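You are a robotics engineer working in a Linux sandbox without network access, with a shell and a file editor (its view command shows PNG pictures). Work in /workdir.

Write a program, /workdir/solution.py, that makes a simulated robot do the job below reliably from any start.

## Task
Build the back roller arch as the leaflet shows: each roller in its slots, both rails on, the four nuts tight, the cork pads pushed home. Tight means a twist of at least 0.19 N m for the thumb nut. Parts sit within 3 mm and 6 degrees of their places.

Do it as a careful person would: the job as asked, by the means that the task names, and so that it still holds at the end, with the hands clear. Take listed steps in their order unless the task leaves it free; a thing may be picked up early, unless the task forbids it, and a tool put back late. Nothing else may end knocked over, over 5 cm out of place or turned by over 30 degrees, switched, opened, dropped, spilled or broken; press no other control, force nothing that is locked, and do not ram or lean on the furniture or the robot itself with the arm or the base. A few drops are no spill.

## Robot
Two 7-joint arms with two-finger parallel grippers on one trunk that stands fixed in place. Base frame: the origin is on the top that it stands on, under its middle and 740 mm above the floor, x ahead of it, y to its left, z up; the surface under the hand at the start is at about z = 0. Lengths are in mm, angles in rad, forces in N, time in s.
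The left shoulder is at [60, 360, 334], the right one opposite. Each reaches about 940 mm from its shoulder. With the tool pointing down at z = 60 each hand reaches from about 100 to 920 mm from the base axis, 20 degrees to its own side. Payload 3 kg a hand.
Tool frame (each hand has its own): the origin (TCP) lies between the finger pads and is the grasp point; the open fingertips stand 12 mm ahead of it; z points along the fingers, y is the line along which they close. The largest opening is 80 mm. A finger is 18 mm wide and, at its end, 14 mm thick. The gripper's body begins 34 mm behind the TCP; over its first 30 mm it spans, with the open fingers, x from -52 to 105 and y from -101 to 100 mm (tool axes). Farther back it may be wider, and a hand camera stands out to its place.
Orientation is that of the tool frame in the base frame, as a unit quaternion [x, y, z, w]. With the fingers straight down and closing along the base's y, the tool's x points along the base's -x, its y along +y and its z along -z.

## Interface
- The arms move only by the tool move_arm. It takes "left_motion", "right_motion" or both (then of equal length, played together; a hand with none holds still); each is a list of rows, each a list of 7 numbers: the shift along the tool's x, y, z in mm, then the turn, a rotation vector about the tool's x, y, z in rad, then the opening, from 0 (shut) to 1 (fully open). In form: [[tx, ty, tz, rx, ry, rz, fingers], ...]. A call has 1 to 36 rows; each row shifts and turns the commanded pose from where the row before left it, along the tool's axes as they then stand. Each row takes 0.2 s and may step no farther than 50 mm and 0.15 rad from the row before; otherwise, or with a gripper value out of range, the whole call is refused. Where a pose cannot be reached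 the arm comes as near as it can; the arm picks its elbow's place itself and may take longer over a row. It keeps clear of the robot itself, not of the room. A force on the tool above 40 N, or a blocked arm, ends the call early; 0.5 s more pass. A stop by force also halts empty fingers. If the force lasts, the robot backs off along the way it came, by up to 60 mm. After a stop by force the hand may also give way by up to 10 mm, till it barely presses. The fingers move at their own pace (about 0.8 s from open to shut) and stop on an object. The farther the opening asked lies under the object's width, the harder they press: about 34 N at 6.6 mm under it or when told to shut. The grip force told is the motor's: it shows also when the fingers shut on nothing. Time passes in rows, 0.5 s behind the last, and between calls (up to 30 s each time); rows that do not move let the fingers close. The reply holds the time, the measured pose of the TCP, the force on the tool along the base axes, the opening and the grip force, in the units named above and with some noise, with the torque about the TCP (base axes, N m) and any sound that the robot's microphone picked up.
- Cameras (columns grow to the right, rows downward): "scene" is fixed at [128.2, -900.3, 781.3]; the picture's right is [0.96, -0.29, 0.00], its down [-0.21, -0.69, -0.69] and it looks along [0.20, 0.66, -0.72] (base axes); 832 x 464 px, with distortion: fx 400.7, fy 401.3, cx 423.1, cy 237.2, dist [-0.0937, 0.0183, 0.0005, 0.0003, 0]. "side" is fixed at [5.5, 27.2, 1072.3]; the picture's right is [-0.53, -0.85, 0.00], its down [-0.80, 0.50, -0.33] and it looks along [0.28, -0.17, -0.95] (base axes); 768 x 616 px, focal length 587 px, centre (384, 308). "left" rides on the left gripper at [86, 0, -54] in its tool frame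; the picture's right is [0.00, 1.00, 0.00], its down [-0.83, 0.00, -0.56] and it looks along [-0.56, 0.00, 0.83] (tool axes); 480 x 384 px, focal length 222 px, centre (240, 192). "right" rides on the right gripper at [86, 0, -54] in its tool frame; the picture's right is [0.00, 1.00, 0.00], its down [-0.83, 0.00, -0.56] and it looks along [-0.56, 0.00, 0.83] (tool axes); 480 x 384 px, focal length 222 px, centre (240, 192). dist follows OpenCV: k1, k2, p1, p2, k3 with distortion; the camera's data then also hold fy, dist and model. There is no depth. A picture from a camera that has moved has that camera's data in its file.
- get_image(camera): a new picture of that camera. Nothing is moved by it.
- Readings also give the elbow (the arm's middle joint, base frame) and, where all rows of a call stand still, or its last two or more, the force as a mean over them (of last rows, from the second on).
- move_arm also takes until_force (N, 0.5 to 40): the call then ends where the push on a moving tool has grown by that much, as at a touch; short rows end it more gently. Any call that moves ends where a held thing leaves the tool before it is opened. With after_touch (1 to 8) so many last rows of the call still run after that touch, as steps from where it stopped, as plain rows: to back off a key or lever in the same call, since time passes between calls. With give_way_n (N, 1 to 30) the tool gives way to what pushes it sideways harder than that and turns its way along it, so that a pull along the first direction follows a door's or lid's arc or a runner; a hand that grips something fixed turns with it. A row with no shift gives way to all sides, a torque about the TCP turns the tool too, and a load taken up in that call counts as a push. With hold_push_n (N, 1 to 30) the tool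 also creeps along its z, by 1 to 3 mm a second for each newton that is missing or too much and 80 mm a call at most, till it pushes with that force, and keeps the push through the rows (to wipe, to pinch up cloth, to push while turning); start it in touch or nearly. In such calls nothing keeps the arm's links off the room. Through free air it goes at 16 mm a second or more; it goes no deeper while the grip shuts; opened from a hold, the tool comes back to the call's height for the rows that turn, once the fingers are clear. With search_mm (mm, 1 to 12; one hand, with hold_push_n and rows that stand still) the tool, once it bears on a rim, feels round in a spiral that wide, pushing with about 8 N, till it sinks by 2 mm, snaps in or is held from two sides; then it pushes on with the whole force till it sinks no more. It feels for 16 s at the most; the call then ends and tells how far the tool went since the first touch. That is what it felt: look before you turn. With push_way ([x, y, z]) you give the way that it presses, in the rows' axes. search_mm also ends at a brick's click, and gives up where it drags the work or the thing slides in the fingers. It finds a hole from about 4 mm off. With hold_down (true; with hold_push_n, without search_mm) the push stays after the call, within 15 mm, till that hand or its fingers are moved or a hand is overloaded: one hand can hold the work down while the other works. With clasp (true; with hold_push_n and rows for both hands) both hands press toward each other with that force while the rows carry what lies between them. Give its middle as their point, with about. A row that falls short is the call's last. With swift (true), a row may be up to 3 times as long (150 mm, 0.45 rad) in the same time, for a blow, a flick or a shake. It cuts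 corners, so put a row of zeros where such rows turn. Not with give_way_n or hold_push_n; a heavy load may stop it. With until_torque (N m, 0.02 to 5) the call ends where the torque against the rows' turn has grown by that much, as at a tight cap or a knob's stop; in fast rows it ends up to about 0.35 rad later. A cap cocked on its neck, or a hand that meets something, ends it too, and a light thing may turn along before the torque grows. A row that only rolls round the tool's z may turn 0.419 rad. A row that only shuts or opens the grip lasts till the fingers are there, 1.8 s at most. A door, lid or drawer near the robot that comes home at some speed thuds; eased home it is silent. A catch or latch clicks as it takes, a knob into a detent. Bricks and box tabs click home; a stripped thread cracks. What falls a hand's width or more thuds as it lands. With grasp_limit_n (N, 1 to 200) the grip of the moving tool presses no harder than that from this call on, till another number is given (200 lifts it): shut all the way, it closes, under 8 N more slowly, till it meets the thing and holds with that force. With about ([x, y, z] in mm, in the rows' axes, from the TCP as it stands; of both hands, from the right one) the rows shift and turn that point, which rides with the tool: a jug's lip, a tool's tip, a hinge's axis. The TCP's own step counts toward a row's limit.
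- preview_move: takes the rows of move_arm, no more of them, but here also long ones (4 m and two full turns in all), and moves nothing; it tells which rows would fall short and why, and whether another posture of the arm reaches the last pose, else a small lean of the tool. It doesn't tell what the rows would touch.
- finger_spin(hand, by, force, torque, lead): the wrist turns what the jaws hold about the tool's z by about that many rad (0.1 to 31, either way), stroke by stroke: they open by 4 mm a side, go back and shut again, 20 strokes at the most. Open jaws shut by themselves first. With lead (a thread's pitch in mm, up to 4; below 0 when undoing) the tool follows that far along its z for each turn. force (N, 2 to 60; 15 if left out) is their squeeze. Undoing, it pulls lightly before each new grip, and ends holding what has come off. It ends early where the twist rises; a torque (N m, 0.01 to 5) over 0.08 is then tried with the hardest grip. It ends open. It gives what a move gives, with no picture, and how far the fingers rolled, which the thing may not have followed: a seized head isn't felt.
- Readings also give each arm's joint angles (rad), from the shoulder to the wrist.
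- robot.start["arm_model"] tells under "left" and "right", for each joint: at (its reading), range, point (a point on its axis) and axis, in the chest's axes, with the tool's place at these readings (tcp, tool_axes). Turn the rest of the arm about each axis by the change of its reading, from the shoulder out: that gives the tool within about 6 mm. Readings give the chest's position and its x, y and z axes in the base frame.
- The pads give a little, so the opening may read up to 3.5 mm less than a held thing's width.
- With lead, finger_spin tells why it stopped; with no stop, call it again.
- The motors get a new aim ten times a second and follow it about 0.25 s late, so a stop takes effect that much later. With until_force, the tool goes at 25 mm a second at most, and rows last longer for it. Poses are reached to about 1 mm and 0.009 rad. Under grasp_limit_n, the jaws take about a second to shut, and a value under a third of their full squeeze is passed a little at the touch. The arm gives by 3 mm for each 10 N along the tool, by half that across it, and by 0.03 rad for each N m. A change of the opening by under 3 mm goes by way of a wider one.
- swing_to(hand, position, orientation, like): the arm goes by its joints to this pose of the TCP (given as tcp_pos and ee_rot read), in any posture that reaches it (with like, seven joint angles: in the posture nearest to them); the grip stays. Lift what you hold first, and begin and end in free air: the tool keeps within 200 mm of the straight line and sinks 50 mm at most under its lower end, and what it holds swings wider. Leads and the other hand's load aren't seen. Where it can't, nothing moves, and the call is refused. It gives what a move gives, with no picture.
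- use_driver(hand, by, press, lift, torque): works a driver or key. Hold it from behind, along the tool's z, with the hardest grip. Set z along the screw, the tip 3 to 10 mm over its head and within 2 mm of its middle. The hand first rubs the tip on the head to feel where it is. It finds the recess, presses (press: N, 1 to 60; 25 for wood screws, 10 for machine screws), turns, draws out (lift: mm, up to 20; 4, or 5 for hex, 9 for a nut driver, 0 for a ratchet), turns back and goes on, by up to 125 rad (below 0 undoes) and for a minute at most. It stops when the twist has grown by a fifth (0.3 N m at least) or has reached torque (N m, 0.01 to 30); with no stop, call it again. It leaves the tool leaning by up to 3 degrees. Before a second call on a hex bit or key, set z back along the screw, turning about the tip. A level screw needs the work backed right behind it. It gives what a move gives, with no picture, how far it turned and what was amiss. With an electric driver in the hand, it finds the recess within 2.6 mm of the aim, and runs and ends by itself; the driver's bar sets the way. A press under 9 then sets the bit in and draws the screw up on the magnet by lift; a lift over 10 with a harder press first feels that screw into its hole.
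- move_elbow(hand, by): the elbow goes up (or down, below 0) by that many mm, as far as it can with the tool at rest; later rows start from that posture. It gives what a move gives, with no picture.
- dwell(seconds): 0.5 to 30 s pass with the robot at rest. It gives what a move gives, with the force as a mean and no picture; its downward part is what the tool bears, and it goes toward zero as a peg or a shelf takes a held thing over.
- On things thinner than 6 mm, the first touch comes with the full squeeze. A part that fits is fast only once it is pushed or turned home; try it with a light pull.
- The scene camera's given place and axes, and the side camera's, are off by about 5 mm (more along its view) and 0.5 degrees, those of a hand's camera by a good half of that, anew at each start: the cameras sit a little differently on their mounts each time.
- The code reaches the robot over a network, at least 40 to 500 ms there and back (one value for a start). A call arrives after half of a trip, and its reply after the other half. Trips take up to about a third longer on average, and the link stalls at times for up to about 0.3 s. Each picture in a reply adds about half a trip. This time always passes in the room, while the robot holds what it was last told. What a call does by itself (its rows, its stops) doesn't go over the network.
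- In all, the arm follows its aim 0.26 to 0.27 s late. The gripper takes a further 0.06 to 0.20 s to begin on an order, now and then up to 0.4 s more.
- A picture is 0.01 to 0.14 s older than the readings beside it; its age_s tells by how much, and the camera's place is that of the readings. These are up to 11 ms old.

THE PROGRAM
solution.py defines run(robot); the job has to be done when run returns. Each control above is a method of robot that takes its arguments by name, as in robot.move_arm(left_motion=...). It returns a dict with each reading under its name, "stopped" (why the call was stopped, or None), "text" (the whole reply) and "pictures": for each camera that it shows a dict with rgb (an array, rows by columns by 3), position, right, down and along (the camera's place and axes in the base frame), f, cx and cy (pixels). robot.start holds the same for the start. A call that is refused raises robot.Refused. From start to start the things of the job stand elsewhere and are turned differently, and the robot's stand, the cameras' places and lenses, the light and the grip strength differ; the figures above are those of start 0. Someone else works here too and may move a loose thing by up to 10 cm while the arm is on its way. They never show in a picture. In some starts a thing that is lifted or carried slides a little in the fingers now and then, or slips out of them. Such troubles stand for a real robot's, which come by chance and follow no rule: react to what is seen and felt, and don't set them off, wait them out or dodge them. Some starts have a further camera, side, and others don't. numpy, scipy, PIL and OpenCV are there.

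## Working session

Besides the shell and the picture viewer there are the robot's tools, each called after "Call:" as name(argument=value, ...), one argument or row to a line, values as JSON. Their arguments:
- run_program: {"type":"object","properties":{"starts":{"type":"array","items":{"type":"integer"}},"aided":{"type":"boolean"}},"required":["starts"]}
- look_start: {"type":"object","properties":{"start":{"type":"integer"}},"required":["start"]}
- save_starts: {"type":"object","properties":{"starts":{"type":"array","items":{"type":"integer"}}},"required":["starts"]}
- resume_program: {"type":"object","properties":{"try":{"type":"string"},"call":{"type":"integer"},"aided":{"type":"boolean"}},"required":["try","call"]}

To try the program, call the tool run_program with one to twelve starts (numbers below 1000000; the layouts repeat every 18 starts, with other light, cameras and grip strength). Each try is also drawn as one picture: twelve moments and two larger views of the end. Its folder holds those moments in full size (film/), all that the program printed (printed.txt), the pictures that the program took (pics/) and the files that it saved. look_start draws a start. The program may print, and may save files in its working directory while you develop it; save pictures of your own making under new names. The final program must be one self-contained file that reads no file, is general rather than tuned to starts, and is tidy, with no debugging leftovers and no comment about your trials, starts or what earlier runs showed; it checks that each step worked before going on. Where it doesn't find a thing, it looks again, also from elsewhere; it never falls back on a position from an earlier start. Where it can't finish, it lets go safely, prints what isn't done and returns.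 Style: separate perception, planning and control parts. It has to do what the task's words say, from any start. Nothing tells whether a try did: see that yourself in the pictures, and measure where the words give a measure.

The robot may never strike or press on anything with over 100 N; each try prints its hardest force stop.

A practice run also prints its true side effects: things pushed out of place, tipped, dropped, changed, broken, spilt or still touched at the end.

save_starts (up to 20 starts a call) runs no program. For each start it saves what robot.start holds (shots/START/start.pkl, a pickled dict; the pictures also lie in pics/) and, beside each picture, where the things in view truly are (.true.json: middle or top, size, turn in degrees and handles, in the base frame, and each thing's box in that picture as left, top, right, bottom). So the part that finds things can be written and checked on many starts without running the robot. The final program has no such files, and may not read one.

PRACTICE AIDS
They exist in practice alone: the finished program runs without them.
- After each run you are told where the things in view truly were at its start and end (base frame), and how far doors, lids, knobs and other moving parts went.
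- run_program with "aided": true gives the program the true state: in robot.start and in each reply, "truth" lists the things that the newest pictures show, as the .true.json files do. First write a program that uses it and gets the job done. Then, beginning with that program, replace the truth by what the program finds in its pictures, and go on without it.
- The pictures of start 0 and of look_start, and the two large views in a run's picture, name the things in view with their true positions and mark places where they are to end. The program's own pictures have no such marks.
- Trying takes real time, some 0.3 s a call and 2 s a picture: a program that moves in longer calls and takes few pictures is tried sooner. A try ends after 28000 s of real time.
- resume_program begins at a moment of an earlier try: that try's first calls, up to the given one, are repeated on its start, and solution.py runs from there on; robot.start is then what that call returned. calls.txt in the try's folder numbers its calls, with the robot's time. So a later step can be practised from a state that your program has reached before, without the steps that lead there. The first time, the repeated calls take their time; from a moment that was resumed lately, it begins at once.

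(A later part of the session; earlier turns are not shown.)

```bash
cd /workdir && ./build.sh && (dev/all.sh t23.py > /tmp/all23.txt 2>&1 &) ; cat src/00_head.py src/80_job.py src/70_skills.py
```

```text
2766 solution.py
"""Builds the back roller arch as its leaflet shows: rollers, rails, thumb nuts, cork pads.

The parts of this file, each using only those before it:
  Geometry    poses and shapes
  Models      the things of the job and the robot's own body
  Perception  finds and measures the things in the hand cameras' pictures
  Planning    chooses grips, postures, paths and viewpoints
  Control     drives the arms and the grippers
  The job     runs the steps in order and checks each of them

Lengths are in mm. Angles are in degrees, except for joint angles and rotation vectors.
"""
import heapq
import itertools
from collections import namedtuple
from contextlib import suppress
from functools import cached_property, lru_cache
from typing import NamedTuple

import cv2
import numpy as np
from scipy import ndimage
from scipy.sparse.csgraph import dijkstra
from scipy.spatial import ConvexHull, cKDTree
from scipy.spatial.transform import Rotation



# ======================================================================================
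# The job: the steps in their order
# ======================================================================================

STATIONS = {'left': [(340, 480), (380, 240), (380, 0), (150, 0)],
            'right': [(150, -680), (380, -740), (380, -490), (380, -240)]}
MOST_SETBACKS, MOST_MOVES = 12, 30


class Job:
    """Surveys the table, then fills seat after seat in the leaflet's order, planning anew after each move."""

    def __init__(self, robot):
        self.scene = Scene()
        self.rig = Rig(robot, self.scene)
        self.fitter = Fitter(self.rig)
        self.in_doubt = False

    def draw_back(self):
        """Takes both hands up and away from whatever may stand at the back of the table."""
        for hand in self.rig.hands.values():
            x, y, z = hand.tool[:3, 3]
            hand.move(pose((min(x, 400), y, max(z, 350)), hand.tool[:3, :3]))

    def sweep_table(self, offset=(0, 0), distance=400):
        views = []
        for side, spots in STATIONS.items():
            self.rig.make_room(side)
            for spot in np.add(spots, offset):
                views += self.rig.look(side, (*spot, 0), distance, slants=(0, 10))
        return views

    def survey(self):
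        """Finds the frame, calibrates the cameras on it, and then maps all else."""
        scene, views = self.scene, self.sweep_table()
        if not scene.spot_frame(views):
            views += self.sweep_table((-50, 90), 340)
            if not scene.spot_frame(views):
                raise Setback('the frame was not found')
        for side in SIDES[::-1]:
            self.rig.make_room(side)
            own = []
            for distance in (300, 230, 230):
                own += self.rig.look(side, scene.frame.middle, distance, own, slants=(15, 30))
            views += own
        calibrate(scene.frame, views, [])
        scene.map_all(views)

    def find(self, kind, views, area=WHOLE_TABLE):
        """Searches the views for a missing thing; True if it is found. A part is then looked at from close by."""
        missing = self.scene.missing(kind)
        if views and kind not in STEPS:
            self.scene.add_upright(kind, views, area)
        elif views:
            for spot in self.scene.traces(kind, views, area):
                close = self.rig.look_around(spot, 3 * [150 + kind.radius], slants=(25, 45))
                if self.scene.add_stray(kind, close + nearest_views(views, spot, 2), spot):
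                    break
        return self.scene.missing(kind) < missing

    def search_for(self, body, check_neighbours):
        """Looks for a lost thing around its last place; True if it is found. What lies near may have moved too."""
        scene, views, spot = self.scene, [], body.middle * (1, 1, 0)
        if body is scene.frame:
            return scene.find_frame_again(self.rig.look_around(spot, (330, 330)))
        for distances in ((260, 260), (340, 340)):
            if scene.missing(body.kind):
                views = self.rig.look_around(spot, distances, views)
                if check_neighbours:
                    scene.check([other for other in scene.others(scene.frame) if length(other.middle - spot) < 150], views)
                if self.find(body.kind, views, area_around(spot, 200 + body.kind.radius)):
                    return True
        return not scene.missing(body.kind)

    def search_lost(self):
        first = list(self.scene.lost)
        while self.scene.lost:
            body = self.scene.lost.pop(np.argmax([body.kind in STEPS for body in self.scene.lost]))
            self.in_doubt |= not self.search_for(body, body in first)

    def look_again(self):
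        """Goes over the whole table once more, from other viewpoints, for all that may have moved."""
        scene = self.scene
        views = self.sweep_table(self.rig.random.uniform(-90, 90, 2), 340)
        if not scene.remeasure(scene.frame, views):
            scene.find_frame_again(views)
        scene.check(scene.others(scene.frame), views)
        self.search_lost()
        for kind in scene.COUNTS:
            while scene.missing(kind) and self.find(kind, views):
                pass
        self.in_doubt = False

    def next_move(self):
        """Brings the scene up to date and plans one move towards the next part's seat."""
        scene, arms, failures = self.scene, self.rig.arms, self.fitter.failures
        if self.rig.load:
            return plan_onward(scene, arms, failures, self.rig.load)
        self.search_lost()
        kind = scene.next_kind()
        if self.in_doubt or not scene.loose(kind):
            self.look_again()
        if not scene.loose(kind):
            raise Setback(f'a {kind.name} was not found')
        return plan_move(scene, arms, failures, kind)

    def advance(self):
        """Makes one move."""
        if not self.scene.room:
            self.draw_back()
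            self.survey()
        plan = self.next_move()
        note_plan(self, plan)  # dev
        if plan:
            self.fitter.carry_out(plan)
        elif self.rig.load:
            self.scene.lose(self.rig.load.body)
            self.fitter.give_up_load()
        else:
            self.in_doubt = True
            raise Setback(f'no way was found to fetch a {self.scene.next_kind().name}')

    def open_seats(self):
        return {kind: len(seats) for kind in STEPS if (seats := self.scene.free_seats(kind))}

    def fill_seat(self):
        """Makes moves until one more part is built in; False if that seems hopeless."""
        before, setbacks = self.open_seats(), 0
        for _ in range(MOST_MOVES):
            try:
                self.advance()
            except Setback as setback:
                note('SETBACK', setback)  # dev
                print(f'Setback: {setback}.')
                setbacks += 1
                self.in_doubt |= isinstance(setback, Bump) or setbacks % 4 == 0
            if self.open_seats() != before or setbacks == MOST_SETBACKS:
                break
        return self.open_seats() != before

    def finish(self):
        """Empties the hands and takes them clear."""
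        if self.rig.load:
            self.fitter.give_up_load()
        for side in 2 * SIDES:
            with suppress(Setback):
                self.rig.park(side)


def run(robot):
    job = Job(robot)
    while job.open_seats() and job.fill_seat():
        pass
    job.finish()
    left = [f'{count} x {kind.name}' for kind, count in job.open_seats().items()]
    print('Not done: ' + ', '.join(left) + '.' if left else 'The arch is built.')


# ======================================================================================
# The job: single moves with a part
# ======================================================================================

SLIDES = [np.array((x, 0, z, 0, 0, 0)) for x in both_ways(5, 11) for z in (0, 6)]
SAGS = [np.array((0, 0, z, 0, pitch, 0)) for z in (0, 6) for pitch in both_ways(0, 6, 13, 22)]
PROBES = [(0, 0), (0, 0), (1.2, 0), (-1.2, 0), (0, 1.2), (0, -1.2), (2.2, 0), (-2.2, 0), (0, 2.2), (0, -2.2)]
SNUG, TIGHT, MOST_TURNING = 0.15, 0.2, 80.0


class Fitter:
    """Carries out planned moves and checks each. One that fails raises a Setback, with the hand in free air."""

    def __init__(self, rig):
        self.rig, self.scene, self.failures = rig, rig.scene, {side: [] for side in SIDES}

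    def planner(self, body, seats=()):
        return PartPlanner(self.scene, self.rig.arms, self.failures, body, seats)

    def fail(self, reach, reason):
        self.failures[reach.side].append(reach.tool)
        raise Setback(reason)

    def go(self, reach, tool, joints):
        """Makes room for a reach and travels to one of its ends."""
        self.rig.make_room(reach.side)
        try:
            arrived = self.rig.travel(reach.side, tool, joints)
        except Bump:
            self.failures[reach.side] += 2 * [reach.tool]
            raise
        if not arrived:
            self.fail(reach, 'an arm found no way')

    def sight(self, side, body):
        """Measures a lying part from close by. Gives the correction of its pose."""
        before, view = body.pose, self.rig.view(side)
        if body in self.scene.bodies and not self.scene.remeasure(body, [view]):
            self.scene.lose(body)
        if self.scene.lost or difference(before, body.pose)[0] > 5:
            raise Setback('something has been moved')
        if body.kind is NUT:
            body.pose = pose(body.pose[:3, 3], before[:3, :3])
        return body.pose @ inverse(before)

    def shove(self, plan):
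        """Slides a thing along the table, pushed by the shut fingertips or pinched between them."""
        hand, body = self.rig.hands[plan.start.side], plan.body
        hand.open_to(plan.start.opening)
        self.go(plan.start, raised(plan.start.tool), plan.start.raised)
        correction = self.sight(hand.side, body)
        start = correction @ plan.start.tool
        way = correction[:3, :3] @ (plan.way + RUN_UP * unit(plan.way))
        done = hand.move(raised(start)) and hand.creep(start)
        if done:
            hand.open_to(0)
            done = hand.creep(shift(*way) @ start, force=30 if body is self.scene.frame else 16)
            hand.open_to(plan.start.opening)
        gone = max(0, dot(hand.tool[:3, 3] - start[:3, 3], unit(way)) - RUN_UP)
        body.pose = shift(*gone * unit(way)) @ body.pose
        hand.move(shift(*-min(gone, 3) * unit(way)) @ hand.aim)
        hand.move(raised(hand.aim), step=15)
        self.scene.lose(body)
        if not done and gone < 20:
            self.fail(plan.start, f'a {body.kind.name} could not be slid along')

    def pick(self, body, reach):
        """Grips a lying part and lifts it."""
        hand = self.rig.hands[reach.side]
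        hand.open_to(reach.opening)
        self.go(reach, backed(reach.tool), reach.backed)
        tool = self.sight(hand.side, body) @ reach.tool
        there = (hand.move(backed(tool, 25), step=10) and hand.creep(backed(tool, 0), force=4)
                 and hand.creep(tool, force=4, speed=20))
        if there:
            hand.open_to(0)
        if not there or not is_held(body.kind, inverse(tool) @ body.pose, hand.gap):
            hand.withdraw(reach.opening)
            self.scene.lose(body)
            self.fail(reach, f'a {body.kind.name} could not be gripped')
        self.rig.take(hand.side, body, hand.tool)
        lifted = hand.creep(raised(tool), force=5 if body.kind is NUT else 12)
        hand.rest(1 if lifted else 4)
        self.rig.check_load()
        if not lifted:
            hand.creep(tool)
            self.let_go(reach.opening)
            self.scene.lose(body)
            self.fail(reach, f'a {body.kind.name} could not be lifted')

    def let_go(self, opening):
        hand, self.rig.load = self.rig.hands[self.rig.load.side], None
        hand.withdraw(opening)

    def measure_load(self, views):
        """Measures how the part lies in the fingers, since it may have slid or turned."""
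        side, body, in_hand = self.rig.load
        tool = next(view.tool for view in views if view.camera is self.scene.cameras[side])
        leeway, nudges = {NUT: (NUT_IN_HAND, SAGS), RAIL: (RAIL_IN_HAND, SAGS)}.get(body.kind, (IN_HAND, SAGS + SLIDES))
        if body.kind is RAIL and len(views) > 1:
            flat_on_pads = np.eye(6)[3] * (45 - (np.degrees(np.arctan2(in_hand[2, 1], in_hand[1, 1])) + 45) % 90)
            leeway, nudges = RAIL_WATCHED, SAGS + SLIDES + [flat_on_pads]
        if self.scene.remeasure(body, views, leeway, tool, nudges):
            # A nut's height is known better from the table that it lay on, unless it has clearly slid.
            if body.kind is not NUT or difference(tool @ in_hand, body.pose)[0] > 1.8:
                self.rig.take(side, body, tool)

    def tool_for(self, place, like):
        """The tool pose that brings the carried part to a place, as much like a given one as the part allows."""
        _, body, in_hand = self.rig.load
        turns = [flip.pose for flip in FLIPS]
        if body.kind.spin_axis is not None:
            turns = [flip @ turn(*spin * np.eye(3)[body.kind.spin_axis]) for flip in turns for spin in range(360)]
        return max((place @ twist @ inverse(in_hand) for twist in turns),
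                   key=lambda tool: np.trace(tool[:3, :3].T @ like[:3, :3]))

    def lay_down(self, reach, place):
        """Sets the carried part down on the table."""
        hand, body = self.rig.hands[reach.side], self.rig.load.body
        self.go(reach, raised(reach.tool), reach.raised)
        self.measure_load([self.rig.view(hand.side)])
        tool = self.tool_for(place, reach.tool)
        if hand.move(shift(z=40) @ tool, step=20) and hand.creep(shift(z=6) @ tool, force=4):
            hand.creep(shift(z=-2) @ tool, force=3, speed=8)
        self.rig.check_load()
        self.let_go(reach.opening)
        touched_early, body.pose = body.pose[2, 3] > place[2, 3] + 3, place
        if touched_early:
            self.scene.lose(body)

    def hand_over(self, plan):
        """Passes the carried part to the other hand."""
        giver, taker, body = self.rig.hands[plan.give.side], self.rig.hands[plan.take.side], plan.body
        opening, away = HANDLING[body.kind].opening + 8, shift(z=-STAND_OFF)
        self.go(plan.give, plan.give.tool, plan.give.joints)
        taker.open_to(opening)
        if not self.rig.travel(taker.side, plan.take.tool @ away, plan.take.backed):
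            self.fail(plan.take, 'an arm found no way')
        self.measure_load(self.rig.glance(body.middle))
        tool = body.pose @ inverse(plan.place) @ plan.take.tool
        there = taker.move(tool @ shift(z=-45), step=10) and taker.creep(tool, force=4, speed=20)
        if there:
            taker.open_to(0)
        taken = there and is_held(body.kind, inverse(tool) @ body.pose, taker.gap)
        if taken:
            self.rig.take(taker.side, body, tool)
        emptied = giver if taken else taker
        emptied.open_to(opening)
        emptied.move(emptied.aim @ away, step=10)
        self.rig.check_load()
        if not taken:
            self.fail(plan.take, f'a {body.kind.name} could not be handed over')

    def watch_rail(self, side):
        """Views of the carried rail's nearer end by the other hand, since the fingers hide it from their own."""
        rail, watcher, views = self.rig.load.body, OTHER[side], []
        ends = apply(rail.pose, [(x, 0, 0) for x in both_ways(STUD_X - 10)])
        end = min(ends, key=lambda point: length(point - self.rig.arms[watcher].shoulder))
        for distance in (170, 190, 260, 330):
            if len(views) < 2:
                views += self.rig.look(watcher, end, distance, views, slants=(30, 45, 60))
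        return views

    def is_as_planned(self, reach, seat):
        """Whether the frame and the part in the fingers are still about as they were when a reach was planned."""
        place = shift(z=HANDLING[self.rig.load.body.kind].drop) @ self.scene.frame.pose @ seat
        return np.all(np.less(difference(self.tool_for(place, reach.tool), reach.tool), (8, 5)))

    def aim_at_seat(self, reach, seat):
        """Measures the frame and the part over it. Gives the tool pose that has the part on its seat."""
        views = self.watch_rail(reach.side) if self.rig.load.body.kind is RAIL else []
        views.append(self.rig.view(reach.side))
        self.measure_load(views)
        self.scene.remeasure(self.scene.frame, views)
        return self.tool_for(self.scene.frame.pose @ seat, reach.tool)

    def come_to_seat(self, reach, seat):
        """Brings the carried part over its seat and checks that all is still as planned."""
        hand, frame, high = self.rig.hands[reach.side], self.scene.frame, raised(raised(reach.tool))
        posture = self.rig.planner(hand.side).posture(high, reach.raised, within=0.7, pull=3)
        self.go(reach, *((high, posture[0]) if posture and posture[1] < 5 else (raised(reach.tool), reach.raised)))
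        view = self.rig.view(hand.side)
        self.measure_load([view])
        if not (self.scene.remeasure(frame, [view])
                or self.scene.find_frame_again(self.rig.look_around(frame.middle, (330, 330)))):
            raise Setback('the frame is not where it was')
        if not self.is_as_planned(reach, seat) or difference(view.tool, hand.tool)[0] > 5:
            raise Setback('the frame or the part in the fingers has shifted')

    def is_caught(self, seat):
        """Whether the lowered part has gone far enough in; a rail, which can tip, has to be looked at for that."""
        body, place = self.rig.load.body, self.scene.frame.pose @ seat
        if body.kind is RAIL and body.pose[2, 3] - place[2, 3] < HANDLING[RAIL].caught:
            self.measure_load(self.rig.glance(body.middle))
        ends = [(x, 0, 0) for x in both_ways(STUD_X if body.kind is RAIL else 0)]
        heights = (apply(body.pose, ends) - apply(place, ends))[:, 2]
        note('  lowered', heights, self.rig.hands[self.rig.load.side].stopped)  # dev
        return heights.mean() < HANDLING[body.kind].caught and heights.max() < HANDLING[body.kind].caught + 1.5

    def lower_onto_seat(self, reach, seat):
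        """Lowers the carried part into its slots or onto its studs or pegs, feeling for them if need be."""
        hand, body = self.rig.hands[reach.side], self.rig.load.body
        handling, home = HANDLING[body.kind], self.tool_for(self.scene.frame.pose @ seat, reach.tool)
        hand.move(shift(z=handling.clear + 10) @ home, step=20)
        for count, probe in enumerate(PROBES):
            if count in (0, 1, 6) or body.kind is RAIL:
                home = self.aim_at_seat(reach, seat)
            goal = shift(*(self.scene.frame.pose @ seat)[:3, :2] @ probe) @ home
            if not self.is_as_planned(reach, seat) or not hand.move(shift(z=handling.clear) @ goal, step=10):
                break
            hand.creep(shift(z=handling.drop - 0.5) @ goal, force=8, speed=10)
            self.rig.check_load()
            if self.is_caught(seat):
                return
            hand.creep(shift(z=handling.clear + 6) @ goal, force=12)
        hand.move(raised(hand.aim), step=15)
        self.fail(reach, f'a {body.kind.name} would not go onto its seat')

    def regrip_nut(self, hand, first):
        """Opens the fingers, rolls back to the pose at which a stroke begins and shuts them; True if on the nut."""
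        hand.open_to(HANDLING[NUT].release)
        rolled = (heading(inverse(first) @ hand.aim) + 60) % 360 - 60
        hand.play(hand.rows_to(shift(z=4) @ first @ turn(z=rolled)) + hand.roll_rows(-np.radians(rolled))
                  + hand.rows_to(first))
        hand.open_to(0)
        return abs(hand.gap - HANDLING[NUT].width) < 3

    def screw(self, hand, stud):
        """Runs the nut between the fingers down its stud and tightens it; True if the twist showed it tight."""
        back, on = self.rig.planner(hand.side).free_roll(hand.joints, 0)
        back, self.rig.load = max(back, min(on, 2) - 4), None
        stroke = np.clip(on - back, 0.4, 4)
        first = shift(*stud[:2, 3], SCREWING_HEIGHT) @ turn(z=heading(hand.aim @ DOWN) - np.degrees(back)) @ DOWN
        snug, turned = False, 0.0
        while not snug and turned < MOST_TURNING and self.regrip_nut(hand, first):
            snug, turned = hand.roll_until(stroke, SNUG, step=0.26), turned + stroke
        tight = snug and any(self.regrip_nut(hand, first) and hand.roll_until(min(stroke, 1.4), TIGHT, step=step)
                             for step in (0.04, 0.08, 0.2, 0.401))
        # A stop lets the hand spring back a little, so the last stroke runs on until the fingers slip.
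        if snug and self.regrip_nut(hand, first):
            hand.play(hand.roll_rows(min(stroke, 1.2), step=0.401))
        note('  screwed', turned, (back, on), snug, tight, hand.read('gripper_force'))  # dev
        hand.withdraw(HANDLING[NUT].release)
        return tight

    def screw_again(self, reach, stud):
        """Goes back to a nut that is on its stud but not yet down or tight."""
        hand = self.rig.hands[reach.side]
        hand.open_to(HANDLING[NUT].release)
        self.go(reach, backed(reach.tool), reach.backed)
        if hand.creep(reach.tool):
            return self.screw(hand, stud)
        hand.withdraw(HANDLING[NUT].release)
        return False

    def press_home(self, body, seat):
        """Presses a part down with the shut fingertips. Gives how high it then stands over its seat."""
        place = self.scene.frame.pose @ seat
        outwards = 4 * np.sign(seat[1, 3]) if body.kind is RAIL else 0
        reach = self.planner(body).press(place @ shift(0, outwards, body.kind.corners[:, 2].max()))
        if not reach:
            return np.inf
        hand = self.rig.hands[reach.side]
        hand.open_to(0)
        self.go(reach, raised(reach.tool), reach.raised)
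        if hand.move(shift(z=25) @ reach.tool, step=15) and hand.creep(shift(z=9) @ reach.tool):
            hand.creep(shift(z=-12) @ reach.tool, force=26 if body.kind is PAD else 10, speed=8)
        height = hand.tool[2, 3] - reach.tool[2, 3]
        note('  pressed', height, hand.read('force'))  # dev
        hand.move(raised(reach.tool), step=15)
        return height

    def offset(self, body, seat):
        """How far in mm and degrees a part is off a seat."""
        place, axis = self.scene.frame.pose @ seat, body.kind.spin_axis
        if axis is not None:
            return difference(place, body.pose)[0], angle(place[:3, axis], body.pose[:3, axis])
        ends = [(x, 0, 0) for x in both_ways(0.8 * body.kind.radius)]
        return length(apply(body.pose, ends) - apply(place, ends)).max(), difference(place, body.pose)[1]

    def seat_error(self, body, seat, views):
        """How far the views show a part to be off a seat."""
        place = self.scene.frame.pose @ seat
        body.pose, body.seat = place, None
        seen = self.scene.remeasure(body, views, ON_SEAT, place, [np.eye(6)[2] * z for z in (5, 10, 17)])
        return self.offset(body, seat) if seen else (np.inf, np.inf)

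    def confirm(self, body, seat):
        """Whether a part is seen on its seat. It is lost if it isn't seen near there at all."""
        for again in (False, True):
            middle = apply(self.scene.frame.pose @ seat, body.kind.middle)
            views = self.rig.look_around(middle, (200, 200, 240), slants=(30, 45)) if again else self.rig.glance(middle)
            self.scene.remeasure(self.scene.frame, views)
            error = self.seat_error(body, seat, views)
            note('  seat error', error)  # dev
            if np.all(np.less(error, (2.5, 4) if again else (1.8, 3))):
                return True
        if np.isinf(error[0]):
            self.scene.lose(body)
        return False

    def build_in(self, reach, seat):
        """Fits the carried part to its seat."""
        body, fast = self.rig.load.body, True
        self.come_to_seat(reach, seat)
        self.lower_onto_seat(reach, seat)
        if body.kind is NUT:
            fast = self.screw(self.rig.hands[reach.side], self.scene.frame.pose @ seat)
        else:
            self.let_go(HANDLING[body.kind].release)
        body.pose = self.scene.frame.pose @ seat
        for attempt in range(1 if body.kind in ROLLERS else 3):
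            if body.kind is PAD or (attempt and body.kind is RAIL):
                self.press_home(body, seat)
            elif attempt:
                fast = self.screw_again(reach, self.scene.frame.pose @ seat)
            if self.confirm(body, seat) and (fast or attempt == 2):
                body.pose, body.seat = self.scene.frame.pose @ seat, seat
                if not fast:
                    print('A thumb nut is down, but its twist could not be shown to be enough.')
                return
            if body not in self.scene.bodies or self.offset(body, seat)[1] > (6 if body.kind is NUT else 2.5):
                break
        self.fail(reach, f'a {body.kind.name} does not sit right')

    def transfer(self, plan):
        """Picks a part up, puts it somewhere, or both. One that is laid down after a mishap is looked at anew."""
        if plan.pick:
            self.pick(plan.body, plan.pick)
        if plan.seat is not None:
            self.build_in(plan.put, plan.seat)
        elif plan.put:
            self.lay_down(plan.put, plan.place)
            if not plan.pick:
                self.scene.lose(plan.body)

    def carry_out(self, plan):
        {Transfer: self.transfer, Shove: self.shove, Handover: self.hand_over}[type(plan)](plan)

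    def give_up_load(self):
        """Lowers a part that is still in hand until something bears it, and lets it go."""
        side, body, in_hand = self.rig.load
        hand = self.rig.hands[side]
        hand.creep(shift(z=-body.cloud[:, 2].min() - 2) @ hand.aim, force=3, speed=20)
        self.let_go(opening_for(body.kind, inverse(in_hand)))
```

```bash
cd /workdir && cat src/55_grips.py
```

```text
# ======================================================================================
# Planning: how a part gets to its seat
# ======================================================================================

RAISE, RUN_UP, STAND_OFF, LEAST_GAP = 50.0, 8.0, 110.0, 1.5
DRUM_WIDTH, STUB_WIDTH = 35.0, 7.5
SCREWING_HEIGHT, NUT_PITCHES = 57.5, (0, -20, 20, 30, -34, 40, 48, 52)
MEETING_SPOTS = [(300, 0, 200), (420, 0, 200), (320, 0, 320), (440, 0, 320)]
READY = np.array([0.3, 0.2, 0.0, 2.2, 0.0, 0.7, -0.8])
PARKED = np.array([0.45, -0.15, -1.5, 2.25, 0.0, 1.0, 0.0])

Option = namedtuple('Option', 'cost pose')
Reach = namedtuple('Reach', 'cost side tool opening backed raised')
Meeting = namedtuple('Meeting', 'cost side tool joints backed')
Transfer = namedtuple('Transfer', 'cost body pick put seat place', defaults=3 * [None])
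Shove = namedtuple('Shove', 'cost body start way')
Handover = namedtuple('Handover', 'cost body give take place')


def cheapest(plans):
    return min(filter(None, plans), key=lambda plan: plan.cost, default=None)


def by_cost(plans):
    return sorted(plans, key=lambda plan: plan.cost)


def is_steep(tool):
    return abs(tool[2, 0]) < 0.48


def backed(tool, rise=40):
    """From where the empty hand comes to a pose: straight down, and the last bit along its fingers or its pads."""
    closing = tool[:3, 1]
    return shift(*rise * UP + 20 * (-tool[:3, 2] if is_steep(tool) else unit(UP - closing[2] * closing))) @ tool


def raised(tool):
    """From where the loaded hand comes to a pose."""
    return shift(z=RAISE) @ tool


def low_grip(x, pitch, height=1.2):
    """A grip with the fingertips just over the table."""
    tool = shift(x) @ turn(y=pitch) @ DOWN @ shift(z=-4)
    return shift(z=height - hand_floor(tool, 0)) @ tool


class Handling(NamedTuple):
    width: float    # between the fingers that hold the part
    opening: float  # between those that fetch it
    release: float  # between those that leave it at its seat
    clear: float    # over its seat, where it doesn't touch the frame yet
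    caught: float   # over its seat, where it surely is in its slots or on its studs or pegs
    drop: float     # over its seat, where it is let go
    grips: list     # poses of the tool on the part
    turns: list     # those that leave the part as it is
    headings: list  # in which it can be pushed over the table
    heights: list   # at which the fingertips can push it
    ends: list = ()         # at which it can be pinched to drag it
    rescues: list = ()      # grips on its side or underside, from which it is passed to the other hand
    thickness: float = 0.0  # between the fingers that hold it by a grip on its side


def rescues(x, z, slope, depth, pitches, cost=0.0):
    """Grips on the sides and the underside of a part, about a point that lies so high over the table then."""
    return [Option(cost + abs(pitch) / 20 + abs(lean) / 5,
                   shift(x, 0, z) @ turn(y=slope) @ turn(x=roll) @ shift(z=abs(lean) / 2 - depth)
                   @ low_grip(0, pitch, 1.5) @ turn(x=lean))
            for roll in (90, 180, 270) for pitch in pitches for lean in both_ways(0, 10)]


FLIPS = [Option(0, turn(z=yaw)) for yaw in (0, 180)]
PUSHING = [Option(abs(tilt) / 10 + abs(lean) / 20 + (lean > 0) + yaw % 90 / 15,
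                  turn(x=tilt) @ turn(y=lean) @ turn(z=yaw) @ DOWN @ shift(z=-FINGERTIP))
           for tilt in both_ways(0, 15, 30, 45) for lean in (0, -15, -35, 15) for yaw in (90, 270, 0, 180, 45, 135, 225, 315)]
HANDLING = {
    **dict.fromkeys(ROLLERS, Handling(
        width=13.3, opening=28, release=20, clear=34, caught=6.5, drop=1.5,
        grips=by_cost([Option(abs(pitch) / 4 + back / 3, turn(y=pitch) @ shift(z=back) @ DOWN)
                       for pitch in both_ways(0, 4, 8) for back in (0, 6)]
                      + [Option(3 + abs(x) / 15 + abs(pitch) / 15, shift(x) @ turn(y=pitch) @ shift(z=4) @ DOWN)
                         for x in both_ways(35, 72) for pitch in both_ways(0, 20) if x * pitch > -1000]),
        turns=by_cost(Option(abs(roll) / 15, turn(x=roll) @ flip.pose)
                      for roll in both_ways(0, 8, 16, 24) for flip in FLIPS),
        headings=[0, 180], heights=[8], ends=[(x, 0, 0) for x in both_ways(68)])),
    RAIL: Handling(
        width=17.7, opening=28, release=24, clear=26, caught=15.5, drop=12,
        grips=by_cost(Option(abs(roll) / 4 + abs(x) / 30 + back / 6,
                             shift(x, 0, arch(x) + RAIL_THICKNESS / 2) @ turn(x=roll) @ shift(z=back) @ DOWN)
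                      for x in both_ways(22, 60) for roll in both_ways(0, 6, 11, 16, 21) for back in (3.5, 6.5)
                      if abs(x) < 30 or not roll),
        turns=FLIPS, headings=[0, 180], heights=[2.5, 17, 27], ends=[(x, 0, 3) for x in both_ways(170)], thickness=6.5,
        rescues=by_cost(grip for x in both_ways(55, 90) for grip in rescues(
            x, arch(x) + RAIL_THICKNESS / 2, 0.237 * x, 9, (0, 20, -20, 40), abs(x) / 18 - 3))),
    NUT: Handling(
        width=25.2, opening=40, release=34, clear=18, caught=11, drop=9,
        grips=by_cost(Option(abs(pitch) / 10, low_grip(min(pitch / 6, 6), pitch)) for pitch in NUT_PITCHES),
        turns=by_cost(Option(3 * bool(k % 3), turn(z=35 * k)) for k in range(72)),
        headings=list(range(0, 360, 45)), heights=[4]),
    PAD: Handling(
        width=33.4, opening=46, release=39, clear=16, caught=6.5, drop=4,
        grips=by_cost([Option(abs(pitch) / 4 + height / 5, low_grip(0, pitch, height))
                       for pitch in both_ways(0, 7) for height in (2, 6)]
                      + [Option(1 + abs(pitch) / 10 + abs(x) / 15, low_grip(x, pitch))
                         for x in both_ways(0, 24) for pitch in (0, -20, 20, 40) if x or pitch]),
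        turns=FLIPS, headings=[0, 90, 180, 270], heights=[4], ends=[(x, 0, 14) for x in both_ways(34)], thickness=27.6,
        rescues=by_cost(grip for x, pitch, cost in ((26, 40, 0), (-26, -33, 0), (26, 20, 7), (-26, -20, 7), (0, 0, 8))
                        for grip in rescues(x, 14, 0, 13, [pitch], cost)))}


def grip_width(kind, grip):
    """How far apart the fingers are when they hold a part, with the tool at this pose on it."""
    handling = HANDLING[kind]
    if kind in ROLLERS and abs(grip[0, 3]) > 20:
        return DRUM_WIDTH if abs(grip[0, 3]) < 55 else STUB_WIDTH
    return handling.thickness if handling.rescues and abs(grip[2, 1]) > 0.7 else handling.width


def opening_for(kind, grip):
    return HANDLING[kind].opening - HANDLING[kind].width + grip_width(kind, grip)


def is_held(kind, in_hand, gap):
    """Whether the gap between the fingers fits a part at this pose in them. A nut that is taken aslant may turn."""
    if kind is NUT and abs(in_hand[1, 2]) > 0.3:
        return gap > NUT_HEIGHT / 3
    return abs(gap - grip_width(kind, inverse(in_hand))) < 3


def suits_seat(kind, grip):
    """Whether a part can be built in by a grip: a nut has to be held straight, a roller by its middle."""
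    return angle(grip.pose[:3, 2], -UP) < 1 if kind is NUT else grip_width(kind, grip.pose) == HANDLING[kind].width


def needs_handover(kind, grip):
    return bool(HANDLING[kind].rescues) and grip.pose[2, 2] > -0.5


def way_down(kind, in_hand):
    """The pose in which a part in an odd grip can be laid on the table: a nut as upright as can be, others flat."""
    places = [turn(y=pitch) @ DOWN @ in_hand for pitch in range(-32, 49, 2)]
    place = kind.lying(max(places, key=lambda place: place[2, 2] if kind is NUT else -abs(place[2, 0])))
    return shift(z=max(0, 1.2 - hand_floor(place @ inverse(in_hand), 0))) @ place


def nut_rescues(place):
    """Grips on a nut that lies at a place in any way, first those by which it can be turned farthest upright."""
    knurl, lowest = apply(place, (0, 0, 10)), max(0, apply(place, NUT.corners)[:, 2].min())
    floor, grips = shift(*knurl[:2], lowest) @ turn(z=heading(NUT.levelled(place))), []
    skews = both_ways(0, 15, 40, 65, 90) if abs(place[2, 2]) < 0.98 else (0,)
    for yaw, skew, pitch, height in itertools.product((90, -90), skews, NUT_PITCHES, (1.2, 3.5)):
        grip = inverse(place) @ floor @ turn(z=yaw + skew) @ low_grip(0, pitch, height)
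        tilt = angle(way_down(NUT, inverse(grip))[:3, 2], UP)
        regrips = (tilt > 22) + (tilt > 102) + (15 < abs(skew) < 90)
        grips.append(Option(5 * regrips + tilt / 12 + abs(pitch) / 40 + height / 2, grip))
    return by_cost(grips)


def hands_gap(a, b, opening):
    """How far apart two hands at these tool poses are."""
    hand = hand_shape(opening)
    return hand.gaps(apply(inverse(a) @ b, hand.sparse)).min()


class PartPlanner:
    """Plans the next move of one part: onto a seat, or else to where it can be gripped better.

    Tool poses near those that failed before cost extra, so that a new try differs from the last.
    """
    DISTANCES = range(20, 300, 20)

    def __init__(self, scene, arms, failures, body, seats=(), ignored=()):
        self.scene, self.arms, self.failures, self.body, self.seats = scene, arms, failures, body, seats
        self.handling, self.obstacles = HANDLING.get(body.kind), Obstacles(scene.clouds(body, *ignored))
        self.others, self.seatings, self.passes = scene.others(body, *ignored), {}, {}

    def arm_planner(self, side):
        return ArmPlanner(self.arms[side], READY, self.obstacles, self.arms[OTHER[side]], PARKED)

    def mistrust(self, side, tool):
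        return sum(3 + 3 * (turned < 4) for other in self.failures[side]
                   for distance, turned in [difference(tool, other)] if distance < 4)

    def reach(self, side, tool, cost, opening=0):
        """The postures with which one arm comes to a tool pose and leaves it, or None."""
        planner, postures = self.arm_planner(side), []
        amid = planner.posture(between(tool, between(backed(tool), raised(tool), 0.5), 0.6), pull=0.1)
        for end in (tool, backed(tool), raised(tool)):
            found = amid and planner.posture(end, amid[0], within=0.6, pull=3)
            if not found:
                return None
            postures.append(found[0])
        cost += max(amid[1], *planner.strain(np.array(postures))) + self.mistrust(side, tool)
        return Reach(cost, side, tool, opening, *postures[1:])

    def crowding(self, poses):
        """The cost of the hand's least gap at these pairs of tool pose and opening; None if there is no room."""
        gap = 10.0
        for tool, opening in poses:
            if hand_floor(tool, opening) < 0.9 or (gap := self.obstacles.hand_gap(tool, opening, gap)) < LEAST_GAP:
                return None
        return 10 / gap - 1

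    def hold(self, side, place, grip, opening=None):
        """The best way for an arm to hold the part by a grip while the part is at a place, or None."""
        best, kind = None, self.body.kind
        opening, width = opening or opening_for(kind, grip.pose), grip_width(kind, grip.pose)
        between_drums = kind in ROLLERS and width != DRUM_WIDTH
        if length(place[:2, 3] - self.arms[side].shoulder[:2]) > 1000:
            return None
        for cost, twist in self.handling.turns:
            if best and best.cost < cost + 0.8:
                break
            tool = place @ twist @ grip.pose
            if (between_drums and not is_steep(tool)) or self.crowding([(tool, opening)]) is None:
                continue
            crowding = self.crowding([(tool, opening), (tool @ shift(z=-10), opening)]
                                     + [(backed(tool, up), opening) for up in (0, 12, 40)]
                                     + [(shift(z=up) @ tool, width) for up in (12, 30, RAISE)])
            if crowding is not None and not (best and best.cost < cost + crowding + 0.3):
                best = cheapest([best, self.reach(side, tool, cost + crowding, opening)])
        return best

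    def picks(self, place, grips):
        """Pairs of grip and reach by which the part can be taken from a place, in the order of the grips."""
        return ((grip, pick) for grip in grips for side in SIDES
                if (pick := self.hold(side, place, grip)))

    def grips_at(self, place):
        """The grips that suit the way in which the part has fallen."""
        if self.body.kind is NUT:
            return nut_rescues(place)
        return [grip for grip in by_cost([*self.handling.grips, *self.handling.rescues]) if (place @ grip.pose)[2, 2] < -0.5]

    def put(self, side, grip, seat):
        """The best way for an arm to bring the part to a seat, or None. A nut needs room to be turned there."""
        put = self.hold(side, shift(z=self.handling.drop) @ self.scene.frame.pose @ seat, grip, self.handling.release)
        if not put or self.body.kind is not NUT:
            return put
        back, on = self.arm_planner(side).free_roll(put.raised, RAISE)
        return put._replace(cost=put.cost + 6 / (on - back)) if on - back > 0.7 else None

    def seating(self, side, grip):
        """The best way to a seat for the part in this grip, with that seat, or None."""
        if (side, id(grip)) not in self.seatings:
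            seats = self.seats if suits_seat(self.body.kind, grip) else ()
            pairs = [(put, seat) for seat in seats if (put := self.put(side, grip, seat))]
            self.seatings[side, id(grip)] = min(pairs, key=lambda pair: pair[0].cost, default=None)
        return self.seatings[side, id(grip)]

    def direct(self, place):
        """The best transfer from a place straight to a seat, or None."""
        best = None
        for grip, side in itertools.product(self.handling.grips, SIDES):
            if (not best or grip.cost + 0.8 < best.cost) and (seating := self.seating(side, grip)):
                cost = grip.cost + seating[0].cost
                if (not best or cost < best.cost) and (pick := self.hold(side, place, grip)):
                    best = cheapest([best, Transfer(cost + pick.cost, self.body, pick, *seating)])
        return best

    def room_around(self, place):
        """How far the part would lie from everything else, up to a few centimetres."""
        points = apply(place, self.body.kind.sparse)
        return min(self.obstacles.gaps(points).min(),
                   *(length(points[:, :2] - arm.shoulder[:2]).min() - BASE_RADIUS for arm in self.arms.values()))

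    def free_places(self, sides, rest):
        """Open places on the table for the part at this rest, first those that are handiest for these arms."""
        kind, room = self.body.kind, self.scene.room
        spots = room.grid[::5, ::5][room.bare[::5, ::5]]
        costs = length(spots - self.body.middle[:2]) / 400
        for z, reach in ((15, 70), (70, 110)):
            costs -= self.obstacles.gaps(np.c_[spots, np.full(len(spots), z)], reach) / 20
        for side in sides:
            costs += ((length(spots - self.arms[side].shoulder[:2]) - 500) / 170) ** 4
        tried = []
        for spot in spots[np.argsort(costs)]:
            if len(tried) < 40 and all(length(spot - other) > 55 for other in tried):
< truncated lines 282-324 >
...rain(there[0])) + 60 / planner.arm_gaps(back[0][None])[0] - 2
        return Meeting(cost + self.mistrust(side, tool), side, tool, there[0], back[0])

    def takers(self, side, grip):
        """The other hand's best grips that are a quarter turn nearer to the part's top and leave room for this one."""
        options, from_below = [], grip.pose[2, 2] > 0.5
        others = [one for one in self.handling.rescues if abs(one.pose[2, 2]) < 0.1] if from_below else self.handling.grips
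        for other, flip in itertools.product(others, FLIPS):
            taker = flip.pose @ other.pose
            gap = min(hands_gap(grip.pose @ shift(z=-mine), taker @ shift(z=-its), self.handling.opening)
                      for mine, its in ((0, 0), (40, 0), (0, 40)))
            if gap > 22:
                seating = not from_below and self.seating(OTHER[side], other)
                options.append(Option(other.cost + 150 / gap + min(seating[0].cost if seating else 3, 3), taker))
        return by_cost(options)[:6]

    def handovers(self, side, grip, taker):
        """Ways to pass the part between two grips, with both hands pointing inwards, ahead and down."""
        mine, its = grip.pose[:3, 2], taker.pose[:3, 2]
        up, leftwards = -unit(mine + its), unit(its - mine) * (1 if side == 'left' else -1)
        centred = inverse(pose(between(grip.pose, taker.pose, 0.5)[:3, 3],
                               np.column_stack([np.cross(leftwards, up), leftwards, up])))
        for spot, lean, yaw in itertools.product(MEETING_SPOTS, (0, 25, 50), (0, -25, 25)):
            place = shift(*spot) @ turn(z=yaw) @ turn(y=-lean) @ centred
            give = self.room_around(place) >= FAR and self.meeting(side, place @ grip.pose)
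            take = give and self.meeting(OTHER[side], place @ taker.pose, give.joints)
            give = take and self.meeting(side, place @ grip.pose, take.joints)
            part = as_balls(apply(place, self.body.kind.sparse))
            if give and all(ball_gaps(part, self.arm_planner(one.side).robot_balls(one.joints)) > 50 for one in (give, take)):
                yield Handover(taker.cost + give.cost + take.cost + spot[2] / 100, self.body, give, take, place)

    def handover(self, side, grip):
        """The best way to pass the part from this grip to the other hand, or None."""
        if (side, id(grip)) not in self.passes:
            self.passes[side, id(grip)] = cheapest(way for taker in self.takers(side, grip)
                                                   for way in self.handovers(side, grip, taker))
        return self.passes[side, id(grip)]

    def rescue(self, place):
        """The best way to pick the part up from a place where it has fallen, with no plan yet for after, or None."""
        best = None
        for grip, pick in itertools.islice(self.picks(place, self.grips_at(place)), 6):
            cost = 10 + grip.cost + pick.cost / 2
            if needs_handover(self.body.kind, grip):
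                if best and best.cost < cost + 5:
                    continue
                cost += handover.cost / 3 if (handover := self.handover(pick.side, grip)) else 12
            best = cheapest([best, Transfer(cost, self.body, pick)])
        return best

    def tumble(self, side, grip):
        """The best transfer that lays the part down, though not upright, where it is easy to pick up, or None."""
        found = []
        for place in self.free_places({side}, Rest(way_down(self.body.kind, inverse(grip.pose)), 360)):
            put = self.hold(side, shift(z=3) @ place, grip)
            if put and (onward := self.rescue(self.body.kind.settled(place))):
                found.append(Transfer(put.cost + onward.cost, self.body, None, put, None, place))
            if len(found) >= 8:
                break
        return cheapest(found)

    def pushes(self, direction):
        """Tool poses from which the shut fingertips can push the part in a direction, the plainest first."""
        cloud, facing = self.body.cloud, turn(z=np.degrees(np.arctan2(direction[1], direction[0])))
        behind = self.body.middle - (self.body.kind.radius + 60) * direction
        for cost, (attitude, height) in by_cost(Option(cost + height / 6, (attitude, height))
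                                                for cost, attitude in PUSHING for height in self.handling.heights):
            tool = shift(*behind[:2], height - hand_floor(attitude, 0)) @ facing @ attitude
            for _ in range(25):
                local = apply(inverse(tool), cloud)
                gaps = hand_shape(0).gaps(local)
                tool = shift(*gaps.min() * direction) @ tool
                if gaps.min() < 0.3:
                    touch = np.argmin(gaps)
                    glancing = self.body.kind is NUT and abs(np.cross(cloud[touch] - self.body.middle, direction)[2]) > 3
                    if local[touch, 2] > -20 and not glancing:
                        yield Option(cost, shift(*-RUN_UP * direction) @ tool)
                    break

    def pinches(self):
        """Tool poses in which the fingers have room to pinch an end of the part, the plainest first."""
        found = []
        for end, flip, pitch, lean in itertools.product(self.handling.ends, FLIPS, (0, 20, -20, 40), both_ways(0, 10)):
            tool = (shift(*apply(self.body.pose, end)) @ turn(z=heading(self.body.pose)) @ flip.pose
                    @ turn(y=pitch) @ turn(x=lean) @ DOWN @ shift(z=-5))
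            tool = shift(z=max(0, 1.2 - hand_floor(tool, self.handling.opening))) @ tool
            crowding = self.crowding([(shift(z=up) @ tool, self.handling.opening) for up in (0, 20, RAISE)])
            if crowding is not None and apply(inverse(tool) @ self.body.pose, end)[2] < FINGERTIP - 1:
                found.append(Option(4 + abs(pitch) / 20 + abs(lean) / 5 + crowding, tool))
        return by_cost(found)

    def cost_from(self, place):
        """What it would cost to get the part from a place to a seat, if need be by way of another place."""
        if self.body.has_fallen:
            grips = self.grips_at(place)
        elif onward := self.direct(place):
            return onward.cost
        else:
            grips = () if self.body.kind is RAIL else self.handling.grips
        return next((10 + grip.cost + pick.cost for grip, pick in self.picks(place, grips)), np.inf)

    def can_slide_to(self, place):
        """Whether the part has room at a place; it may go on touching things if it does so now."""
        points = apply(place, self.body.kind.sparse)
        if not self.scene.room.is_on_table(points):
            return False
        room = self.room_around(place)
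        return room > 5 or (room > self.room_around(self.body.pose) - 2 and self.scene.room.is_free(points)
                            and all(other.gaps(points).min() > -2.5 for other in self.others))

    def shoves(self, direction, starts, opening, worth):
        """Ever cheaper ways to slide the part in a direction, to places from which it costs less than worth."""
        places = {distance: shift(*distance * direction) @ self.body.pose for distance in self.DISTANCES}
        distances = list(itertools.takewhile(lambda distance: self.can_slide_to(places[distance]), places))
        onward = lru_cache(None)(lambda distance: self.cost_from(places[distance]))
        least, lowest = np.inf, np.inf
        for cost, start in starts if distances else ():
            if cost > lowest + 2:
                return
            crowding = self.crowding([(start, 0), (raised(start), 0)])
            firsts = [first for side in SIDES if crowding is not None and (first := self.reach(side, start, cost, opening))]
            for distance in distances if firsts else ():
                end = shift(*(distance + RUN_UP) * direction) @ start
                here = self.crowding([(shift(*-10 * direction) @ end, 0), (end, opening), (raised(end), opening)])
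                if here is None:
                    break
                crowding = max(crowding, here)
                for first in firsts:
                    total = 4 + distance / 50 + (first.cost + crowding) / 2 + 10 * (self.body.kind in ROLLERS)
                    if total + 2 < least and onward(distance) < min(worth, least - total):
                        last = self.reach(first.side, end, 0)
                        if last and np.abs(first.raised - last.raised).max() < 1:
                            total += onward(distance) + last.cost / 4
                            least, lowest = min(least, total), min(lowest, first.cost + crowding)
                            yield Shove(total, self.body, first, distance * direction)

    def shove(self):
        """The best push or drag along the table after which the part can be fetched, or None."""
        def direction(yaw):
            return turn(z=heading(self.body.pose) + yaw)[:3, 0]

        worth = self.cost_from(self.body.pose) - 3
        best = cheapest(way for yaw in self.handling.headings
                        for way in self.shoves(direction(yaw), self.pushes(direction(yaw)), 0, worth))
        if (not best or best.cost > 20) and (pinches := self.pinches()):
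            best = cheapest([best] + [way for yaw in (180, *both_ways(0, 10, 40, 90, 140, 170))
                                      for way in self.shoves(direction(yaw), pinches, self.handling.opening, worth)])
        return best

    def press(self, spot):
        """The best way to press the shut fingertips down at a pose on the part, or None."""
        best = None
        for pitch, yaw in itertools.product((0, -12, 12, 25), range(0, 360, 90)):
            tool = turn(z=yaw) @ turn(y=pitch) @ DOWN @ shift(z=-FINGERTIP)
            tool = spot @ shift(z=-hand_floor(tool, 0)) @ tool
            crowding = self.crowding([(shift(z=up) @ tool, 0) for up in (0, 20, RAISE)])
            for side in SIDES if crowding is not None else ():
                best = cheapest([best, self.reach(side, tool, abs(pitch) / 4 + crowding)])
        return best


class FramePlanner(PartPlanner):
    """Plans to drag the whole frame by its middle roller, away from a part that has fallen too close to it."""
    DISTANCES = (20, 40, 70, 100, 140)

    def __init__(self, scene, arms, failures, kind):
        self.kind, self.built_in = kind, [body for body in scene.bodies if body.seat is not None]
        super().__init__(scene, arms, failures, scene.frame, ignored=self.built_in)

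    def cost_from(self, place):
        """What it would cost to fetch the part with the frame at a place."""
        home = self.body.pose
        self.scene.move_frame(place)
        plan = plan_fetch(self.scene, self.arms, self.failures, self.kind)
        self.scene.move_frame(home)
        return plan.cost if plan else np.inf

    def drag(self, worth):
        """A drag after which it costs less than worth to fetch the part, or None."""
        pinches = [Option(cost, body.pose @ twist @ DOWN) for body in self.built_in if body.seat is MIDDLE_SEAT
                   for cost, twist in HANDLING[body.kind].turns[:6]]
        nearest = min((body.middle for body in self.scene.loose(self.kind)), key=lambda at: length(at - self.body.middle))
        away = unit(min(self.body.cloud, key=lambda point: length(point - nearest)) - nearest)
        directions = [turn(z=heading(self.body.pose) + yaw)[:3, 0] for yaw in range(0, 360, 45)]
        for direction in sorted(directions, key=lambda direction: -dot(direction, away))[:5]:
            if best := cheapest(self.shoves(direction, pinches, HANDLING[RIDGED].release, worth)):
                return best
        return None


def plan_move(scene, arms, failures, kind):
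    """The next move towards filling a seat with a loose part of this kind, or None."""
    best = plan_fetch(scene, arms, failures, kind)
    if not best or best.cost > 30:
        best = cheapest([best, FramePlanner(scene, arms, failures, kind).drag(best.cost if best else np.inf)])
    return best


def plan_fetch(scene, arms, failures, kind):
    """The same, with the frame left where it is. A part that has fallen onto the frame comes first."""
    seats = scene.free_seats(kind)
    parts = list(filter(scene.lies_on_frame, scene.loose(kind))) or scene.loose(kind)
    planners = [PartPlanner(scene, arms, failures, body, seats) for body in parts]
    best = cheapest(planner.direct(planner.body.pose) for planner in planners)
    for planner in planners:
        if not best or best.cost > 13:
            best = cheapest([best, planner.aside()])
    for planner in planners:
        if (not best or best.cost > 13) and planner.body.has_fallen:
            best = cheapest([best, planner.rescue(planner.body.pose)])
    for planner in planners:
        if not best or best.cost > (24 if planner.body.has_fallen else 14):
            best = cheapest([best, planner.shove()])
    if not best or best.cost > 24:
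        best = cheapest([best] + [plan_clearing(scene, arms, failures, body, seats) for body in parts])
    return best


def plan_onward(scene, arms, failures, load):
    """The move for a part that is in hand already: to a seat, to the other hand or to the table, or None."""
    side, body, in_hand = load
    seats = scene.free_seats(body.kind) if body.kind is scene.next_kind() else ()
    planner, grip = PartPlanner(scene, arms, failures, body, seats), Option(0, inverse(in_hand))
    if needs_handover(body.kind, grip):
        return planner.handover(side, grip) or planner.tumble(side, grip)
    seating = planner.seating(side, grip)
    best = seating and Transfer(seating[0].cost, body, None, *seating)
    if not best or best.cost > 6:
        best = cheapest([best, planner.staging(side, grip)])
    return best or PartPlanner(scene, arms, failures, body).staging(side, grip) or planner.tumble(side, grip)


def plan_clearing(scene, arms, failures, body, seats):
    """A move that takes another loose part out of the way of this one, or None."""
    movable = [other for kind in STEPS for other in scene.loose(kind) if other is not body]
    planner = PartPlanner(scene, arms, failures, body, seats, ignored=movable)
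    wish = cheapest([planner.direct(body.pose), planner.shove()]) or planner.aside() or planner.rescue(body.pose)
    if not wish or not movable:
        return None
    shoving = isinstance(wish, Shove)
    reach = wish.start if shoving else wish.pick
    both = np.vstack([apply(body.pose, body.kind.sparse), apply(reach.tool, hand_shape(round(reach.opening)).sparse)])
    swept = np.vstack([both + step for step in np.linspace((0, 0, 0), wish.way if shoving else RAISE * UP, 12)])
    swept = swept[swept[:, 2] < 60]
    gaps = [other.gaps(swept).min() for other in movable]
    if min(gaps) > 8:
        return None
    move = PartPlanner(scene, arms, failures, movable[np.argmin(gaps)]).aside(keep_free=swept)
    return move and move._replace(cost=move.cost + wish.cost)
```

```bash
cd /workdir && awk 'length>120 {print FILENAME": "FNR": "length}' src/*.py | wc -l; awk 'length>120 {print FILENAME": "FNR": "length}' src/*.py; which pyflakes flake8 pylint; python3 -m pyflakes --version
```

```text
15
src/40_perception.py: 277: 122
src/40_perception.py: 372: 122
src/40_perception.py: 428: 123
src/40_perception.py: 429: 125
src/40_perception.py: 602: 170
src/40_perception.py: 651: 180
src/40_perception.py: 662: 121
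src/55_grips.py: 78: 126
src/55_grips.py: 236: 125
src/55_grips.py: 330: 123
src/55_grips.py: 352: 126
src/55_grips.py: 398: 121
src/55_grips.py: 444: 124
src/55_grips.py: 505: 122
src/80_job.py: 72: 123which: no pyflakes in (/usr/local/sbin:/usr/local/bin:/usr/sbin:/usr/bin:/sbin:/bin)
which: no flake8 in (/usr/local/sbin:/usr/local/bin:/usr/sbin:/usr/bin:/sbin:/bin)
which: no pylint in (/usr/local/sbin:/usr/local/bin:/usr/sbin:/usr/bin:/sbin:/bin)
python3.13: No module named pyflakes
```

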